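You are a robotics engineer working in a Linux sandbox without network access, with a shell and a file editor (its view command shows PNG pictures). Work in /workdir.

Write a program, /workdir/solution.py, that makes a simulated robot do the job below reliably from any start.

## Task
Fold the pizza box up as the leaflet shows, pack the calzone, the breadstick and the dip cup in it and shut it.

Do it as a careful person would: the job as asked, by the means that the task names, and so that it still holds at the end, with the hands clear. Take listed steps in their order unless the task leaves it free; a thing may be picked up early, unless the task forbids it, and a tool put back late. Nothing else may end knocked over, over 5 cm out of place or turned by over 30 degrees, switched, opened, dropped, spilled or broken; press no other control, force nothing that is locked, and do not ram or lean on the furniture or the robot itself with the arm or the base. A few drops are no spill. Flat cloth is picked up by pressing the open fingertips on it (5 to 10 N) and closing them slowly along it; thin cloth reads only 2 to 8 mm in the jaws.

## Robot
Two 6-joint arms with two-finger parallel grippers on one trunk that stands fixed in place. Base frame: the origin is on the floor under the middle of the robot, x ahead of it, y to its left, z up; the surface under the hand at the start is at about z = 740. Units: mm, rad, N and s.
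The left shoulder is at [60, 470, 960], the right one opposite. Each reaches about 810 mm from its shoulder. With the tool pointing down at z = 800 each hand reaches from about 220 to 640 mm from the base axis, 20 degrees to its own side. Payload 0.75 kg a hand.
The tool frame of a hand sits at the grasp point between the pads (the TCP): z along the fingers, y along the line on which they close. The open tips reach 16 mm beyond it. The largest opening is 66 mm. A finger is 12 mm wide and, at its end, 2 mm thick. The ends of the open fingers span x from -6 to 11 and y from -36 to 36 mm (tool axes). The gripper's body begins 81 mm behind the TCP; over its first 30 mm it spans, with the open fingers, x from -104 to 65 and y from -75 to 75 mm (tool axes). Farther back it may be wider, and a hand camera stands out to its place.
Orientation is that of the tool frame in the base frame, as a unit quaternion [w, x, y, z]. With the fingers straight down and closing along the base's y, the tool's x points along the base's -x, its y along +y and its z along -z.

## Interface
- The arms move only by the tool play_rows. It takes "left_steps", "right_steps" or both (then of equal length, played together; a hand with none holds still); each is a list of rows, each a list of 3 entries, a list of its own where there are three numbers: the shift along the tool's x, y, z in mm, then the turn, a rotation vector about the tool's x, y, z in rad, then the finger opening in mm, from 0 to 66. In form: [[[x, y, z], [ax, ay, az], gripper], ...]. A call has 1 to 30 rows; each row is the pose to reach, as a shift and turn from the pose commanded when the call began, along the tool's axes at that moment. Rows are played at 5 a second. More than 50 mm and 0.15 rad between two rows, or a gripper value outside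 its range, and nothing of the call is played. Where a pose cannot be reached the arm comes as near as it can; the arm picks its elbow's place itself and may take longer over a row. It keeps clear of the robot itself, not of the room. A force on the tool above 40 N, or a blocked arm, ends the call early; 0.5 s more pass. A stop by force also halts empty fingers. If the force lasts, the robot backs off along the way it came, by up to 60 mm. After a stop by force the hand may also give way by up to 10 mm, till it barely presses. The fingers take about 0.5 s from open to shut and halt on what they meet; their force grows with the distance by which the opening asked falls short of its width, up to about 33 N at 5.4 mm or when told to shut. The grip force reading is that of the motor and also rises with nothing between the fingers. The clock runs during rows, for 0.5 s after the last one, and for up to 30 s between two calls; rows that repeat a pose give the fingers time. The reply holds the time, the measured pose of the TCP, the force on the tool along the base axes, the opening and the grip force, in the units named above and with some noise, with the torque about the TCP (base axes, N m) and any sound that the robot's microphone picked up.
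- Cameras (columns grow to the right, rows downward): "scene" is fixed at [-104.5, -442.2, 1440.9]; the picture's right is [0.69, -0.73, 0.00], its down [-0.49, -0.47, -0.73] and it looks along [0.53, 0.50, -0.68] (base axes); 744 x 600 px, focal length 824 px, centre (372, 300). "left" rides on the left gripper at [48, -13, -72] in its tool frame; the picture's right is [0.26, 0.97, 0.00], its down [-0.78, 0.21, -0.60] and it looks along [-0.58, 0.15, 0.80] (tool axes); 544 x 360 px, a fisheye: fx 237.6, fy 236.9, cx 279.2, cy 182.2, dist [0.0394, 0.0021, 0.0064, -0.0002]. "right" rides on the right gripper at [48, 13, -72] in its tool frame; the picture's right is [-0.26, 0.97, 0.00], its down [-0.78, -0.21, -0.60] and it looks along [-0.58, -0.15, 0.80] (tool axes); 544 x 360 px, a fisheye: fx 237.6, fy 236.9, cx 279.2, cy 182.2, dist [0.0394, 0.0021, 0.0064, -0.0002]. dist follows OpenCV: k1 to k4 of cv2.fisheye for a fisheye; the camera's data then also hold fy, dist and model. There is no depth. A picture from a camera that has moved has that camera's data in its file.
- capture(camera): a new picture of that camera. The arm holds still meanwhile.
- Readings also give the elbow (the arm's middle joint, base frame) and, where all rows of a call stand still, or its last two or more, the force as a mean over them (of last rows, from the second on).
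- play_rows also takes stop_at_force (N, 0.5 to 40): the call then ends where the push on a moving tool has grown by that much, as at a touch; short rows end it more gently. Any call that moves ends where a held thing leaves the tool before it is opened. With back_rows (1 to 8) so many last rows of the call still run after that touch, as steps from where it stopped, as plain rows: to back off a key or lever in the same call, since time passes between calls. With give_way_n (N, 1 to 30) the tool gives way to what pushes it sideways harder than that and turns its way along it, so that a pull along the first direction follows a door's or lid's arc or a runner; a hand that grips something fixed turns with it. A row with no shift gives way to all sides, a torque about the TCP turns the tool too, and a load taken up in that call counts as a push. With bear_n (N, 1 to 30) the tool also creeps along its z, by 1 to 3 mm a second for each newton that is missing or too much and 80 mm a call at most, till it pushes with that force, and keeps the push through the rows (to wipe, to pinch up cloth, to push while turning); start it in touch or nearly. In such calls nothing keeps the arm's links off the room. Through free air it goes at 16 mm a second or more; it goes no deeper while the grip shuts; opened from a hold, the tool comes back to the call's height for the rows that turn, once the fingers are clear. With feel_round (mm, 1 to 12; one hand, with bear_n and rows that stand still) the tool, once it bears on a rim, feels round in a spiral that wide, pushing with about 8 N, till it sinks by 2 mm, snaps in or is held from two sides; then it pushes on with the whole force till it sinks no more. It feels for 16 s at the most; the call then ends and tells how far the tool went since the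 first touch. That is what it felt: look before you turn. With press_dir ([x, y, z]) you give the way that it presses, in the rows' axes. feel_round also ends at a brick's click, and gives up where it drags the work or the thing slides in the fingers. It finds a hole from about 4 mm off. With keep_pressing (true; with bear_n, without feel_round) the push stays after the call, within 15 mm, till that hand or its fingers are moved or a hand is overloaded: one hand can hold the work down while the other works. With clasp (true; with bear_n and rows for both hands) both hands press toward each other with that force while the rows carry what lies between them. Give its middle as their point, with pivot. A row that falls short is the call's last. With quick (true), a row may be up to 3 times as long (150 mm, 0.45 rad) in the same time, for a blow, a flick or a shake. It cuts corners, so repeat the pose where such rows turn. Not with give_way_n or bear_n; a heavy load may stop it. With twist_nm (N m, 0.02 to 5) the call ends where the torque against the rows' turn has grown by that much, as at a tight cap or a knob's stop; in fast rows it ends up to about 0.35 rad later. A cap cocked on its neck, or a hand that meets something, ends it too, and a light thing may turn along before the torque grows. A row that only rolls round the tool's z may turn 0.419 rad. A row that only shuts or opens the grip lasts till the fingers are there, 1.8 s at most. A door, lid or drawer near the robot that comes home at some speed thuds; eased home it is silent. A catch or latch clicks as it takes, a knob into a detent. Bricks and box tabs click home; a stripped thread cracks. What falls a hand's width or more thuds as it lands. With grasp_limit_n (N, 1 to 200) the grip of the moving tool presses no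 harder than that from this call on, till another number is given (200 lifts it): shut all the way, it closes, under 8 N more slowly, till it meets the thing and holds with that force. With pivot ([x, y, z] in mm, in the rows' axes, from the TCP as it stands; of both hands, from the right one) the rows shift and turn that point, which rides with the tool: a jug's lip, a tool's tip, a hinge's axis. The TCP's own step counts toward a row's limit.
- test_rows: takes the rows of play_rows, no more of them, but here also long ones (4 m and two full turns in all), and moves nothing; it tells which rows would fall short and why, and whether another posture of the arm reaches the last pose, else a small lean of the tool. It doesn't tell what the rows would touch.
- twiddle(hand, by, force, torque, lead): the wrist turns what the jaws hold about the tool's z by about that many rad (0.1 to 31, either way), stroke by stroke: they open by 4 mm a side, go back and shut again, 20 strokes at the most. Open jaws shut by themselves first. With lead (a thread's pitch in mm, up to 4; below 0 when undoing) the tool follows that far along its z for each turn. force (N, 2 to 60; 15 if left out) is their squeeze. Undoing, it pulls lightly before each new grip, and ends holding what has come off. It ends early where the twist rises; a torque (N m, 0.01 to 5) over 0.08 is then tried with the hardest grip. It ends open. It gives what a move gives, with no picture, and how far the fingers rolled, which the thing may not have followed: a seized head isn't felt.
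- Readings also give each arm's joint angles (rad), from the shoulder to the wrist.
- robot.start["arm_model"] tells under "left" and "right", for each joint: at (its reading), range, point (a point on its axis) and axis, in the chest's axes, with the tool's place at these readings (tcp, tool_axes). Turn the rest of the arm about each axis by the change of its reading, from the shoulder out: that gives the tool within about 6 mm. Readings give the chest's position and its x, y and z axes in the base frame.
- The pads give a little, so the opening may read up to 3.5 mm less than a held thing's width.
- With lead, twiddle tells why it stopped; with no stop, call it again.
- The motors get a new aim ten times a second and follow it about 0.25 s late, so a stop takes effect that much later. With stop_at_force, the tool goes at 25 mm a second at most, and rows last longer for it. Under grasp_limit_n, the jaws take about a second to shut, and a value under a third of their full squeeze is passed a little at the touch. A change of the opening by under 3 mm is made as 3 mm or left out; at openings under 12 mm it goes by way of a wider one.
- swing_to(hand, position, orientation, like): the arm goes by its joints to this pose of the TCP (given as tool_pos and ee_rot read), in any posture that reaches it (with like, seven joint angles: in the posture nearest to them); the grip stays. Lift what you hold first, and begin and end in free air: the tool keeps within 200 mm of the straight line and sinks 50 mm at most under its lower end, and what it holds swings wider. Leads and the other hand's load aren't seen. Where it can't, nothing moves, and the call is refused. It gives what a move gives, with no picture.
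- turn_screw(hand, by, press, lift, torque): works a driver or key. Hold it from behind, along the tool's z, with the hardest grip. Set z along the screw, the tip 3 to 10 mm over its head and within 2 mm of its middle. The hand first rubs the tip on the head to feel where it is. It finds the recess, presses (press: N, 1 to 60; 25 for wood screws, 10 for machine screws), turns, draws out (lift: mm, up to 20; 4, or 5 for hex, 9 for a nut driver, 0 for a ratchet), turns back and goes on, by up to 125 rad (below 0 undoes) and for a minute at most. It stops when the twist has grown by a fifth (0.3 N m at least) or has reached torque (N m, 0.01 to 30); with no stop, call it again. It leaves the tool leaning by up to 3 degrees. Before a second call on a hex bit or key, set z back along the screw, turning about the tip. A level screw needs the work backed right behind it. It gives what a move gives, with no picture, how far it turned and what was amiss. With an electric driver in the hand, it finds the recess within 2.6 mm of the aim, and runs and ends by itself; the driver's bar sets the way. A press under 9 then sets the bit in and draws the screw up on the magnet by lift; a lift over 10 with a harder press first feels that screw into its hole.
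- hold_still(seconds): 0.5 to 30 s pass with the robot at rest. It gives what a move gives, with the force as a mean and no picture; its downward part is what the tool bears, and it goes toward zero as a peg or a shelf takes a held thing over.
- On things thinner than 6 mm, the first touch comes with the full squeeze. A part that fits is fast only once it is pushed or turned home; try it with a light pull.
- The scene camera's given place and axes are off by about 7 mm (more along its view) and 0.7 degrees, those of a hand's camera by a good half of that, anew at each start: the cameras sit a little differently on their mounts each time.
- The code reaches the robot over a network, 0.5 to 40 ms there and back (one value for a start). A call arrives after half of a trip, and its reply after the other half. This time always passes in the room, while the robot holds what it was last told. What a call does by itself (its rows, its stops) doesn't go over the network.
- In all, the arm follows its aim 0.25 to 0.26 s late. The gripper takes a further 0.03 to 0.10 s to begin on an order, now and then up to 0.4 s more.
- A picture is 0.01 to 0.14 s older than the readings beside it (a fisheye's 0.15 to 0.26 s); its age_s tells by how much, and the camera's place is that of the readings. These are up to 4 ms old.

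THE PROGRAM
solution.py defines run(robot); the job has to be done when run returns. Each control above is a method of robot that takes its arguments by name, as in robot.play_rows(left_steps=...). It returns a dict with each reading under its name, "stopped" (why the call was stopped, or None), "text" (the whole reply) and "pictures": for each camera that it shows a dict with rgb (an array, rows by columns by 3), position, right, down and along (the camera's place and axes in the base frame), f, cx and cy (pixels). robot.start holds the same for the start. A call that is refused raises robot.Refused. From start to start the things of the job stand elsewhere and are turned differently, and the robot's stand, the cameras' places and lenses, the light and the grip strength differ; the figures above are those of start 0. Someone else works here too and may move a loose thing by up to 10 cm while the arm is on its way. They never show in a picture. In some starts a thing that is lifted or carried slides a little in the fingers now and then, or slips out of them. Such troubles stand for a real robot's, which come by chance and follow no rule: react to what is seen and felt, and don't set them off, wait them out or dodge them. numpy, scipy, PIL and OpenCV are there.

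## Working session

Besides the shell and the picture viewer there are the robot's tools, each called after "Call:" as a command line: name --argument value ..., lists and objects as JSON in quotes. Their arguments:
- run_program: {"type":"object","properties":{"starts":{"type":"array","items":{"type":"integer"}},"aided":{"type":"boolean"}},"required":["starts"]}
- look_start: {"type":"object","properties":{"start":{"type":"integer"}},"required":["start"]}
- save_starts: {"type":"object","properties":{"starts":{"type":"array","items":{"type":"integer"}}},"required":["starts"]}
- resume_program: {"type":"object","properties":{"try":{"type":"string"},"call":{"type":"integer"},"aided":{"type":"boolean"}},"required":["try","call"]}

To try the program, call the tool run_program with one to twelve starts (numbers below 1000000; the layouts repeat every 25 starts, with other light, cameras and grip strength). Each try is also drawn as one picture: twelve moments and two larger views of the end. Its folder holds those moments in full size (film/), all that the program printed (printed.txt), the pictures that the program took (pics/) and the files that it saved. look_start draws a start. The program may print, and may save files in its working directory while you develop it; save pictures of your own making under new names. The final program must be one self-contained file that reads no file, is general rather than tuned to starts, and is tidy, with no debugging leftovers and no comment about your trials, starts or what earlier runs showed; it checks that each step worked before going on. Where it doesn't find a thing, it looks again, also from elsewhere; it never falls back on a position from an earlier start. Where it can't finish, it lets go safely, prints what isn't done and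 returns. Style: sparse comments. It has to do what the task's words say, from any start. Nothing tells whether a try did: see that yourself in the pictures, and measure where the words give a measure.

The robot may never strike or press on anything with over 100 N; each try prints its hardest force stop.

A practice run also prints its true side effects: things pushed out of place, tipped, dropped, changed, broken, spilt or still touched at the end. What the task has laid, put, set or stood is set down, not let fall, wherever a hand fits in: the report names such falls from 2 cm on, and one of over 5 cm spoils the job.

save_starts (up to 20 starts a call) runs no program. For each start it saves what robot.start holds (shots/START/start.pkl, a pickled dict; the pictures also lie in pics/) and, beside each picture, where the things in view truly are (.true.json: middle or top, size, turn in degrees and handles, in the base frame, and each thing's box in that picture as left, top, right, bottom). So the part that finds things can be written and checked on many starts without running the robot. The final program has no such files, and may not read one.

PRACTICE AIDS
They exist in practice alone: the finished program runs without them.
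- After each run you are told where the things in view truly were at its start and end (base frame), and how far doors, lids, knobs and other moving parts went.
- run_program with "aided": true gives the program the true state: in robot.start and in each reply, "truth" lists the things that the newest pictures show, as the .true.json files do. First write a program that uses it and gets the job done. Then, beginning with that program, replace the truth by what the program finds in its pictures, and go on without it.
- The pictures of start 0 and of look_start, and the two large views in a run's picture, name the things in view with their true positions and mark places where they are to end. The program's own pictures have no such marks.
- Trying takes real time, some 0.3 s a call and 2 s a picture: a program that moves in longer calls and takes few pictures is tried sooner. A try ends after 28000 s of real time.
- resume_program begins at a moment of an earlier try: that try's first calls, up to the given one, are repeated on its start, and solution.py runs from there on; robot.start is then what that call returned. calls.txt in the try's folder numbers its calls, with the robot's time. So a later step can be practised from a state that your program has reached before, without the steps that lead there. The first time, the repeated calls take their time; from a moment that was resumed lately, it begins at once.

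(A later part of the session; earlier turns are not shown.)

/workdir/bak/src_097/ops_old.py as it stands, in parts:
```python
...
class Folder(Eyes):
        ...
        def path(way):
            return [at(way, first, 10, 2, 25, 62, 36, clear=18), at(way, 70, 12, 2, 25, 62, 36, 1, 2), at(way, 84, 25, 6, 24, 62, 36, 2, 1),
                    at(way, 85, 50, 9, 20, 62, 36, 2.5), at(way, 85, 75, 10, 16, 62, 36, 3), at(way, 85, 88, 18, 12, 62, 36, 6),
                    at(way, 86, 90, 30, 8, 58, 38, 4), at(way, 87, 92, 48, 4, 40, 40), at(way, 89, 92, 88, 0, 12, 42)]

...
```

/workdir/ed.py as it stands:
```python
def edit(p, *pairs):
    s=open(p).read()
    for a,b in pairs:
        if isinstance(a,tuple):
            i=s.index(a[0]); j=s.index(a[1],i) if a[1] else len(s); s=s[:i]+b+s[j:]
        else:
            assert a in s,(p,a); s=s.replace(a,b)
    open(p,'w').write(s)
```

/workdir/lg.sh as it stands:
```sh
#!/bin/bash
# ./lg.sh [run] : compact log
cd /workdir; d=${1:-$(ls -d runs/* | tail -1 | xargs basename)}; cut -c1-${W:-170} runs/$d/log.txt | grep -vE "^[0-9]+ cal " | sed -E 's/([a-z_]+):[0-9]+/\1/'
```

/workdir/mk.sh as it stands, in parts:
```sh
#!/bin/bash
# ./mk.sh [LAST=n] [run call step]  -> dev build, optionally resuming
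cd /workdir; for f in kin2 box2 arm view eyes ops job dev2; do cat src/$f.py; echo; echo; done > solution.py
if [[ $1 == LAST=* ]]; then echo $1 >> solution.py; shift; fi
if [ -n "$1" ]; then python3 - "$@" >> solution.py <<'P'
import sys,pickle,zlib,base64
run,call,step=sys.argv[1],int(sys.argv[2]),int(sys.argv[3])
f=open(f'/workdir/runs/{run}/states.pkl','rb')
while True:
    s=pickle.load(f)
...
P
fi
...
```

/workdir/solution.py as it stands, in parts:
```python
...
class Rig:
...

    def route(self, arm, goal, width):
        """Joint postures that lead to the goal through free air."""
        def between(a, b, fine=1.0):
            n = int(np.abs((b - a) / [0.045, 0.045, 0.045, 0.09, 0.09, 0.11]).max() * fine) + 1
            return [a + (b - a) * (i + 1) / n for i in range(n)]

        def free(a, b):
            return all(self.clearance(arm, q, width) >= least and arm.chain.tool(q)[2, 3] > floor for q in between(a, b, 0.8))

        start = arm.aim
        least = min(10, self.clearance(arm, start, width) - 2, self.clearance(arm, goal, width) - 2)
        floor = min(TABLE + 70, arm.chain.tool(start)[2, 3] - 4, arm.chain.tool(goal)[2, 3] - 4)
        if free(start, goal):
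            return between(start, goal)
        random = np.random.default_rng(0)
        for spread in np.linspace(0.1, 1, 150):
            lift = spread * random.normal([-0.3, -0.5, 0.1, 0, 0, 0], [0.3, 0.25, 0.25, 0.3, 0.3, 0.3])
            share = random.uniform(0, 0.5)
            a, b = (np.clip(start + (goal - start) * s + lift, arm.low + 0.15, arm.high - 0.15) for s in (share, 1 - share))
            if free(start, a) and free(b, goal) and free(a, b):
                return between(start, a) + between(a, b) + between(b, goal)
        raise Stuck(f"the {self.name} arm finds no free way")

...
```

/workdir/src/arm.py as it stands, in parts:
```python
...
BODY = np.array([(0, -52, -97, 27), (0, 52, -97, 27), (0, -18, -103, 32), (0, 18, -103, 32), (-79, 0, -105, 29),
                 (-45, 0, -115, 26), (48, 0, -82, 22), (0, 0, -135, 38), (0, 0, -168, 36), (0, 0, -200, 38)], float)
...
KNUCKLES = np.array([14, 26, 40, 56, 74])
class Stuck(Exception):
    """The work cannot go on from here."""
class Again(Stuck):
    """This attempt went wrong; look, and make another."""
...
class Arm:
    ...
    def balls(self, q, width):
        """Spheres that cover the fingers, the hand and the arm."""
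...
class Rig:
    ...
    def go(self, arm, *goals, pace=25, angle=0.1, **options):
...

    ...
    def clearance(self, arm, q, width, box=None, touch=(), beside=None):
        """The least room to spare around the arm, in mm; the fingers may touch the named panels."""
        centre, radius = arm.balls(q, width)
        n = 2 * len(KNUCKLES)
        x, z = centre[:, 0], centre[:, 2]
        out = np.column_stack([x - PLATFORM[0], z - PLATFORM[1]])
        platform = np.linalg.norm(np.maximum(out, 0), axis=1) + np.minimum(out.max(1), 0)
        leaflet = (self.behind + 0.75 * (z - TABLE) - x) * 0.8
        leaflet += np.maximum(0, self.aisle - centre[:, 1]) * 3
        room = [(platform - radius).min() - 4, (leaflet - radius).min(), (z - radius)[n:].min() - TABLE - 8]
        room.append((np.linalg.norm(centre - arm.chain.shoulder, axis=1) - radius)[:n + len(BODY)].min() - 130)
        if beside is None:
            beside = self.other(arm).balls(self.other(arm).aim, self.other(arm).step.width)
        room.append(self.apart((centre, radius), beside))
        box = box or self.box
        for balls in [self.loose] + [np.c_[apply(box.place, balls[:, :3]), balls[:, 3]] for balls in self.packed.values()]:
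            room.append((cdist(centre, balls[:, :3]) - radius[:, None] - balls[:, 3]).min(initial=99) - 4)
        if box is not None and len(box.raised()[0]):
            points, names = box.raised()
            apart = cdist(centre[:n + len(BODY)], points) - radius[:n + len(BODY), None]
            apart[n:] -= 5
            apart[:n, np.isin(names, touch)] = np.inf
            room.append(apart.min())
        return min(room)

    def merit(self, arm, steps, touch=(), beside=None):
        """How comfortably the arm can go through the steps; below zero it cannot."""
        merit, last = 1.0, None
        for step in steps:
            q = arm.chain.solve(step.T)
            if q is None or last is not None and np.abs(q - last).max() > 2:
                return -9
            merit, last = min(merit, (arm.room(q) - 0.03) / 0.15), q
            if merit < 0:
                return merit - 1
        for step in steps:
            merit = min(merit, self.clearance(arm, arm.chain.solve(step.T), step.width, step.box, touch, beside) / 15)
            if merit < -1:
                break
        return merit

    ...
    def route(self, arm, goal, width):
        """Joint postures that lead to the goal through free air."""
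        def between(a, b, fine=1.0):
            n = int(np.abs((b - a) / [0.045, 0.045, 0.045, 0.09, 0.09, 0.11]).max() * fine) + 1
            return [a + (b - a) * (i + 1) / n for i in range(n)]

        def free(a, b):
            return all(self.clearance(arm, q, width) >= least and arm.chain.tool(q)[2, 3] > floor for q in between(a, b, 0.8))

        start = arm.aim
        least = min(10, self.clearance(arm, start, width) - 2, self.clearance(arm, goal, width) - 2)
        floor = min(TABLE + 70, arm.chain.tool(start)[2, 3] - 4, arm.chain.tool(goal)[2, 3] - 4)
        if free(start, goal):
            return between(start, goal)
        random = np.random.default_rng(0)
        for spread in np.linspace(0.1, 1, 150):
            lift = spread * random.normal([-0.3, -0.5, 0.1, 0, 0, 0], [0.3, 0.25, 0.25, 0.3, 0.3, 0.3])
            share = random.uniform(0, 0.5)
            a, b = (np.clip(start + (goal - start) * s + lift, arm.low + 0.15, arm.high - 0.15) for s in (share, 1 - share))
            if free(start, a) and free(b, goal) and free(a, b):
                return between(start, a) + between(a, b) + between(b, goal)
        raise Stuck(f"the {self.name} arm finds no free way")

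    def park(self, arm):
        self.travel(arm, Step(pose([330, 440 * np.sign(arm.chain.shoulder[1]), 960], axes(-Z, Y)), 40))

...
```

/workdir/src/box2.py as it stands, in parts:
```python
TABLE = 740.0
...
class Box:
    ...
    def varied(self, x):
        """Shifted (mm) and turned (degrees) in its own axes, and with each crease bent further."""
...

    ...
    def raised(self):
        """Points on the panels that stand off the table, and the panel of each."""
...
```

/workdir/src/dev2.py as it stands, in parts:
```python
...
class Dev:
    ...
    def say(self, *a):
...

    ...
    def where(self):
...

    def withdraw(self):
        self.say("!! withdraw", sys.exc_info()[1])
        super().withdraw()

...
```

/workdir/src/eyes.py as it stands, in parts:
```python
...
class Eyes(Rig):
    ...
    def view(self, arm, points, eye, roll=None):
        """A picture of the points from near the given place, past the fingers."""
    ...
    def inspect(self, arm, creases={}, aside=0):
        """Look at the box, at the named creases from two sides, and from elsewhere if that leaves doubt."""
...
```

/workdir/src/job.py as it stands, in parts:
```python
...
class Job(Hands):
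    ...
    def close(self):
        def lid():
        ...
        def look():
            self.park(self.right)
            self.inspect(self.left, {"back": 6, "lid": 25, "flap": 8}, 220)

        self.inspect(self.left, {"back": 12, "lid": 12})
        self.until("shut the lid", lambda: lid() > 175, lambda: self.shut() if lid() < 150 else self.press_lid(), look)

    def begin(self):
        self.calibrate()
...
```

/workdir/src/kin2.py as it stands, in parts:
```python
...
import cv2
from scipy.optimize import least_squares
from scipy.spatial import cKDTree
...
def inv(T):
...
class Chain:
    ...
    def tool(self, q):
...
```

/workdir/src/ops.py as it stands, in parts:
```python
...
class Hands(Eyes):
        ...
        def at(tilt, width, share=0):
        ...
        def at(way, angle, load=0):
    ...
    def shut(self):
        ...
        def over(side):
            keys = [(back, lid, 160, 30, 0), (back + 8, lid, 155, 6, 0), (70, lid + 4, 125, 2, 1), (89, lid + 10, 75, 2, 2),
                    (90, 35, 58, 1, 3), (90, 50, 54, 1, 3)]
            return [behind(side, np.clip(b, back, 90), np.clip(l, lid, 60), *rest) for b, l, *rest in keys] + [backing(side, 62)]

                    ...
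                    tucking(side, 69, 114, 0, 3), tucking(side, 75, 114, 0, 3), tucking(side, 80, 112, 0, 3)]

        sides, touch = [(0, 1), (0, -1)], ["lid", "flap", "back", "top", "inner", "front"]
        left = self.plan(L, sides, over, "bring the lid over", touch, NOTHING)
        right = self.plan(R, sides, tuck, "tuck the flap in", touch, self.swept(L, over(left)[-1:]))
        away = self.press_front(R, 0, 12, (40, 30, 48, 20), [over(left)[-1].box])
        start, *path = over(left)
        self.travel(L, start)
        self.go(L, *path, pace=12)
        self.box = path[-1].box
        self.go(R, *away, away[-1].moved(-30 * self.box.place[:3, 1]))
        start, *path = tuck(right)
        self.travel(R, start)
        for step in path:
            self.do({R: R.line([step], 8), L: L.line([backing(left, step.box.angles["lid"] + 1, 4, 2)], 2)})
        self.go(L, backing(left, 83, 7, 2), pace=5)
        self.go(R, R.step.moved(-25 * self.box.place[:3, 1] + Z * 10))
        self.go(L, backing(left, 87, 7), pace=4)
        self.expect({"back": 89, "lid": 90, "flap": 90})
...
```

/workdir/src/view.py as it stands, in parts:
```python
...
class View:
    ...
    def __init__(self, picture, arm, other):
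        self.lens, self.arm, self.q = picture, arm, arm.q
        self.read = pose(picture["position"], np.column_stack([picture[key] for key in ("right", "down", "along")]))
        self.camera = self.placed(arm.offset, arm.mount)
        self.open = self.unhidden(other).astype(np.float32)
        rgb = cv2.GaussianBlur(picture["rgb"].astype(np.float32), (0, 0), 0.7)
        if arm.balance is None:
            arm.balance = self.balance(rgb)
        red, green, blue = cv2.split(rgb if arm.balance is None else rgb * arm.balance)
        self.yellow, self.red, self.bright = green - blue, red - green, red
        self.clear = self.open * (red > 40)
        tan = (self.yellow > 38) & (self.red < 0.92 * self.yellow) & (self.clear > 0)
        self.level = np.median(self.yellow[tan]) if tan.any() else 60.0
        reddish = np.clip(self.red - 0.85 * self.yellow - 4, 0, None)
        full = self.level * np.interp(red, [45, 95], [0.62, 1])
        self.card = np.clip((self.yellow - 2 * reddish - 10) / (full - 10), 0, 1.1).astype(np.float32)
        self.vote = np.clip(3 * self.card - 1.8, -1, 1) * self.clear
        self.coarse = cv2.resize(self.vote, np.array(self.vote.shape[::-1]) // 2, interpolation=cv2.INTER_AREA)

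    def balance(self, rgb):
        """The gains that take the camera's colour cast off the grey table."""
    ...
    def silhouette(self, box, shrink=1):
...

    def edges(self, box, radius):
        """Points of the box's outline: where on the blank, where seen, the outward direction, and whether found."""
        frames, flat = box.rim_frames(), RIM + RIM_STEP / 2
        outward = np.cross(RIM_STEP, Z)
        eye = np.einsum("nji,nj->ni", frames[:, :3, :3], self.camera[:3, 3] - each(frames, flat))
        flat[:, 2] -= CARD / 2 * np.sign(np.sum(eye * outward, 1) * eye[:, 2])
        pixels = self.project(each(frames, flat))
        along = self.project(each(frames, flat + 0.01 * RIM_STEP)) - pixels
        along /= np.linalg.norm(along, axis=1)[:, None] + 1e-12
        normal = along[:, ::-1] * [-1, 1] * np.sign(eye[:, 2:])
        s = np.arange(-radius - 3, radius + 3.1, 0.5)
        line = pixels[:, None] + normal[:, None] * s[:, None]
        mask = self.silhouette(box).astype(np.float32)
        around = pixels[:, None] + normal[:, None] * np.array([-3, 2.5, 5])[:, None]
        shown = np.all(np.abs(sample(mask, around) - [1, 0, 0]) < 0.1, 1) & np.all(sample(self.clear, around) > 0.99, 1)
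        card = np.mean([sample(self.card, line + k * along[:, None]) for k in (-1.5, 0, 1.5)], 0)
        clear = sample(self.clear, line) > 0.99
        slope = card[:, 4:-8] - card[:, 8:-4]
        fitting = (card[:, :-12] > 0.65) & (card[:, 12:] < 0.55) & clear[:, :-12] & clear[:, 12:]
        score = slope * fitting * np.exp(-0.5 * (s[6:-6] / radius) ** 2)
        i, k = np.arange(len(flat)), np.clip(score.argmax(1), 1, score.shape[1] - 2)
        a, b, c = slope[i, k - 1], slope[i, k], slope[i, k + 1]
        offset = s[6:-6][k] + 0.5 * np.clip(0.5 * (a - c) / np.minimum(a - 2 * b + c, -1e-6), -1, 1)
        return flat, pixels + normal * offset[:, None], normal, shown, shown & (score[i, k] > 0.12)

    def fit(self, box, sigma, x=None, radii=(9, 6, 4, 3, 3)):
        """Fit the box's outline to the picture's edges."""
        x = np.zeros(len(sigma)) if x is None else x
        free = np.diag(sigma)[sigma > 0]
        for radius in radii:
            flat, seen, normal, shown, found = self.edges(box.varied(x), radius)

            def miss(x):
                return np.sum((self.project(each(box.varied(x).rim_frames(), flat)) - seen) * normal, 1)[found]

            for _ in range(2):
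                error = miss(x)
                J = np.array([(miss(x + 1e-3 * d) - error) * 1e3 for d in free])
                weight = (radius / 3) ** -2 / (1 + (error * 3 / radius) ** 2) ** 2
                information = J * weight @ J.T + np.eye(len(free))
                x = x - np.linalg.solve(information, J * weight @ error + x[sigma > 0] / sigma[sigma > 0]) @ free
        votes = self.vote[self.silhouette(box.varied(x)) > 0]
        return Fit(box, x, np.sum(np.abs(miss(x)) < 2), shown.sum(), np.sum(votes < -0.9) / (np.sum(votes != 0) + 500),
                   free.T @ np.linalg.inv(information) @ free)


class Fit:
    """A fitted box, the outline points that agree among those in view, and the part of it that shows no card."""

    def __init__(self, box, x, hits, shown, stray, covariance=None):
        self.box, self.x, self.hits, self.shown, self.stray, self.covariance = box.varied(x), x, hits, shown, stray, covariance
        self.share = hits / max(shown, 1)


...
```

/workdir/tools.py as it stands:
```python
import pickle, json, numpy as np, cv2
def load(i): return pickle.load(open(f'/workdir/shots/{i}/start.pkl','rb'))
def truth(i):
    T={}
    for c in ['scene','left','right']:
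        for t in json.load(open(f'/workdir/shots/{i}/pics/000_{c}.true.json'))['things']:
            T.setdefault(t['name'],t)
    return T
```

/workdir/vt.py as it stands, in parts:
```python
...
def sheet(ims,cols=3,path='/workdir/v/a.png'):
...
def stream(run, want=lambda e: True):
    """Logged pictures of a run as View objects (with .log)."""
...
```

```bash
cd /workdir && python3 - <<'P'
from ed import edit
edit('src/kin2.py', ("from scipy.optimize import", "from scipy.ndimage import binary_fill_holes, label\nfrom scipy.optimize import"))
edit('src/view.py',
 ("""interpolation=cv2.INTER_AREA)
""", """interpolation=cv2.INTER_AREA)
        self.blobs = label(binary_fill_holes(self.vote > 0.5))[0]
"""),
 ("""    def edges(self, box, radius):""", """    def stray(self, box):
        \"\"\"How far silhouette and picture disagree: by bare parts within it, or by card that goes on beyond it.\"\"\"
        inside = self.silhouette(box) > 0
        bare = inside & (self.vote < -0.9) & (self.blobs == 0)
        beyond = ~inside & np.isin(self.blobs, self.blobs[inside]) & (self.blobs > 0)
        return max(bare.sum(), 0.7 * beyond.sum()) / (np.sum(self.clear[inside]) + 500)

    def edges(self, box, radius):"""),
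 (("        votes = self.vote[self.silhouette(box.varied(x)) > 0]", "\n\nclass Fit"),
  """        return Fit(box, x, np.sum(np.abs(miss(x)) < 2), shown.sum(), self.stray(box.varied(x)), free.T @ np.linalg.inv(information) @ free)
"""),
 ("A fitted box, the outline points that agree among those in view, and the part of it that shows no card.", "A fitted box, the outline points that agree among those in view, and the share of its area that does not."),
)
edit('src/arm.py',
 (("        if box is not None and len(box.raised()[0]):", "    def merit("), """        return min(*room, self.off_box(centre, radius, box, touch))

    @staticmethod
    def off_box(centre, radius, box, touch=()):
        \"\"\"The room between the hand's spheres and the raised panels.\"\"\"
        if box is None:
            return np.inf
        points, names = box.raised()
        n = 2 * len(KNUCKLES)
        apart = cdist(centre[:n + len(BODY)], points) - radius[:n + len(BODY), None]
        apart[n:] -= 5
        apart[:n, np.isin(names, touch)] = np.inf
        return apart.min(initial=np.inf)

"""),
 (("        \"\"\"Joint postures that lead to the goal through free air.\"\"\"", "    def park("), """        \"\"\"Joint postures that lead to the goal through free air, with a wide berth round the box if there is one.\"\"\"
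        def between(a, b, fine=1.0):
            n = int(np.abs((b - a) / [0.045, 0.045, 0.045, 0.09, 0.09, 0.11]).max() * fine) + 1
            return [a + (b - a) * (i + 1) / n for i in range(n)]

        def passable(q):
            p = arm.chain.tool(q)[:3, 3]
            wanted = min(berth, *[room + np.linalg.norm(p - end) / 6 for end, room in ends])
            return p[2] > floor and self.off_box(*arm.balls(q, width), self.box) >= wanted and self.clearance(arm, q, width) >= least

        def free(a, b):
            return all(map(passable, between(a, b, 0.8)))

        start = arm.aim
        ends = [(arm.chain.tool(q)[:3, 3], self.off_box(*arm.balls(q, width), self.box) - 4) for q in (start, goal)]
        least = min(10, self.clearance(arm, start, width) - 2, self.clearance(arm, goal, width) - 2)
        floor = min(TABLE + 70, *[end[2] - 4 for end, _ in ends])
        for berth in (28, least):
            if free(start, goal):
                return between(start, goal)
            random = np.random.default_rng(0)
            for scatter in np.linspace(0.1, 1, 150):
                lift = scatter * random.normal([-0.3, -0.5, 0.1, 0, 0, 0], [0.3, 0.25, 0.25, 0.3, 0.3, 0.3])
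                share = random.uniform(0, 0.5)
                a, b = (np.clip(start + (goal - start) * s + lift, arm.low + 0.15, arm.high - 0.15) for s in (share, 1 - share))
                if free(start, a) and free(b, goal) and free(a, b):
                    return between(start, a) + between(a, b) + between(b, goal)
        raise Stuck(f"the {arm.name} arm finds no free way")

"""))
edit('src/ops.py',
 ("keys = [(back, lid, 160, 30, 0), (back + 8,", "keys = [(back, lid, 200, 50, 0), (back, lid, 160, 30, 0), (back + 8,"),
 ("""        self.go(L, *path, pace=12)
        self.box = path[-1].box
""", """        height = R.at[2, 3]
        self.go(L, *path, pace=12)
        if R.at[2, 3] < height - 7:
            raise Again("the box slid from under the hand")
        self.box = path[-1].box
"""))
edit('src/job.py',
 ("""            self.park(self.right)
            self.inspect(self.left, {"back": 6, "lid": 25, "flap": 8}, 220)
""", """            self.park(self.right)
            if lid() > 170:
                with suppress(Stuck):
                    return self.inspect(self.left, {"back": 6, "lid": 25, "flap": 8}, 220)
            self.box = self.seen
            self.inspect(self.left, {"back": 25, "lid": 30, "flap": 15})
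"""))
P
sed -n '/def clearance/,/def merit/p' src/arm.py; python3 t20.py 40
cat > t21.py <<'P'
from vt import *
import glob, os
R=[]
for d in sorted(glob.glob('runs/095_*') + glob.glob('runs/094_*')+ glob.glob('runs/091_*')):
    if '094_start203' in d: continue
    for v in stream(os.path.basename(d), lambda e: e['where'].startswith(('inspect','glance'))):
        votes=v.vote[v.silhouette(v.true)>0]
        R.append((v.stray(v.true), np.sum(votes < -0.9) / (np.sum(votes != 0) + 500), v.log['where'][:6]+('-shut' if v.true.angles['lid']>80 else ''), os.path.basename(d), v.log['call']))
for k in sorted({r[2] for r in R}):
    b=np.array([r[:2] for r in R if r[2]==k]); print(k,len(b),'new',np.percentile(b[:,0],[50,90,99,100]).round(3).tolist(),'old',np.percentile(b[:,1],[50,90,99,100]).round(3).tolist())
print([(round(float(r[0]),2),round(float(r[1]),2),*r[2:]) for r in sorted(R,reverse=True)[:8]])
P
timeout 400 python3 t21.py
```

```text
    def clearance(self, arm, q, width, box=None, touch=(), beside=None):
        """The least room to spare around the arm, in mm; the fingers may touch the named panels."""
        centre, radius = arm.balls(q, width)
        n = 2 * len(KNUCKLES)
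        x, z = centre[:, 0], centre[:, 2]
        out = np.column_stack([x - PLATFORM[0], z - PLATFORM[1]])
        platform = np.linalg.norm(np.maximum(out, 0), axis=1) + np.minimum(out.max(1), 0)
        leaflet = (self.behind + 0.75 * (z - TABLE) - x) * 0.8
        leaflet += np.maximum(0, self.aisle - centre[:, 1]) * 3
        room = [(platform - radius).min() - 4, (leaflet - radius).min(), (z - radius)[n:].min() - TABLE - 8]
        room.append((np.linalg.norm(centre - arm.chain.shoulder, axis=1) - radius)[:n + len(BODY)].min() - 130)
        if beside is None:
            beside = self.other(arm).balls(self.other(arm).aim, self.other(arm).step.width)
        room.append(self.apart((centre, radius), beside))
        box = box or self.box
        for balls in [self.loose] + [np.c_[apply(box.place, balls[:, :3]), balls[:, 3]] for balls in self.packed.values()]:
            room.append((cdist(centre, balls[:, :3]) - radius[:, None] - balls[:, 3]).min(initial=99) - 4)
        return min(*room, self.off_box(centre, radius, box, touch))

    @staticmethod
    def off_box(centre, radius, box, touch=()):
        """The room between the hand's spheres and the raised panels."""
        if box is None:
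            return np.inf
        points, names = box.raised()
        n = 2 * len(KNUCKLES)
        apart = cdist(centre[:n + len(BODY)], points) - radius[:n + len(BODY), None]
        apart[n:] -= 5
        apart[:n, np.isin(names, touch)] = np.inf
        return apart.min(initial=np.inf)

    def merit(self, arm, steps, touch=(), beside=None):
least clearance: [29, 30, 30, 30, 31, 32, 32, 32, 32, 33, 33, 34, 35, 35, 35, 35, 35, 36, 36, 37, 37, 37, 37, 37, 38, 38, 38, 38, 38, 39, 39, 39, 40, 40, 40, 41, 41, 41, 42, 46]
at goal 54.0 55.0 rows 29.625 s 12
glance 1069 new [0.016, 0.056, 0.215, 0.904] old [0.008, 0.042, 0.099, 0.169]
inspec 1446 new [0.013, 0.037, 0.069, 0.116] old [0.011, 0.038, 0.075, 0.118]
inspec-shut 73 new [0.018, 0.038, 0.057, 0.067] old [0.157, 0.175, 0.189, 0.202]
[(0.9, 0.0, 'glance', '094_start221', 243), (0.37, 0.0, 'glance', '095_start214', 446), (0.37, 0.0, 'glance', '094_start212', 500), (0.3, 0.0, 'glance', '094_start210', 435), (0.3, 0.0, 'glance', '095_start208', 486), (0.28, 0.0, 'glance', '091_start39', 473), (0.27, 0.0, 'glance', '094_start222', 409), (0.24, 0.0, 'glance', '095_start208', 163)]
```

```bash
cd /workdir && cat > t22.py <<'P'
from vt import *
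ims=[]
for run,call in (('094_start221',243),('095_start214',446),('094_start212',500),('094_start210',435),('091_start39',473),('095_start208',163)):
    for v in stream(run, lambda e: e['call']==call):
        im=(255*(v.lens['rgb']/255)**.8).astype(np.uint8).copy(); inside=v.silhouette(v.true)>0
        b=~inside&np.isin(v.blobs,v.blobs[inside])&(v.blobs>0); im[b]=im[b]//2+np.array([0,0,127],np.uint8)
        cv2.drawContours(im,cv2.findContours(inside.astype(np.uint8),cv2.RETR_LIST,cv2.CHAIN_APPROX_NONE)[0],-1,(0,255,0),1); ims.append(im)
sheet(ims)
P
python3 t22.py
```

```text
(no output)
```

View /workdir/v/a.png

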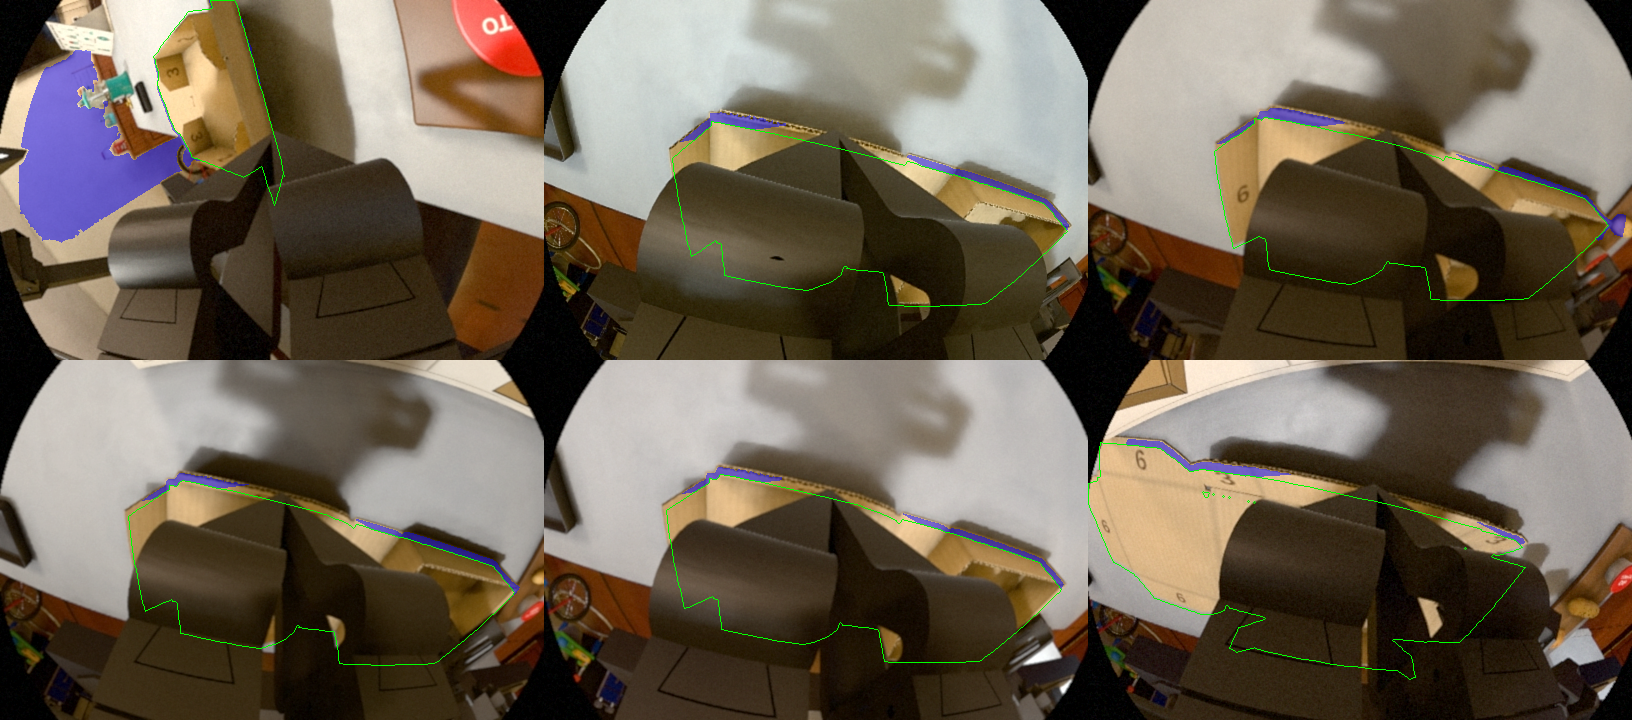

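```bash
cd /workdir && python3 - <<'P'
from ed import edit
edit('src/dev2.py', ("    def withdraw(self):", """    def route(self, arm, goal, width):
        t = time.process_time()
        path = super().route(arm, goal, width)
        room = min(self.off_box(*arm.balls(q, width), self.box) for q in path)
        self.say("  route", self.where(), len(path), f"room {room:.0f} cpu {time.process_time() - t:.1f}")
        return path

    def withdraw(self):"""))
edit('lg.sh', ('"^[0-9]+ cal "', '"^[0-9]+ cal |^  route"'))
P
./mk.sh && echo 'MAXCALL=1100' >> solution.py
```

```text
(no output)
```

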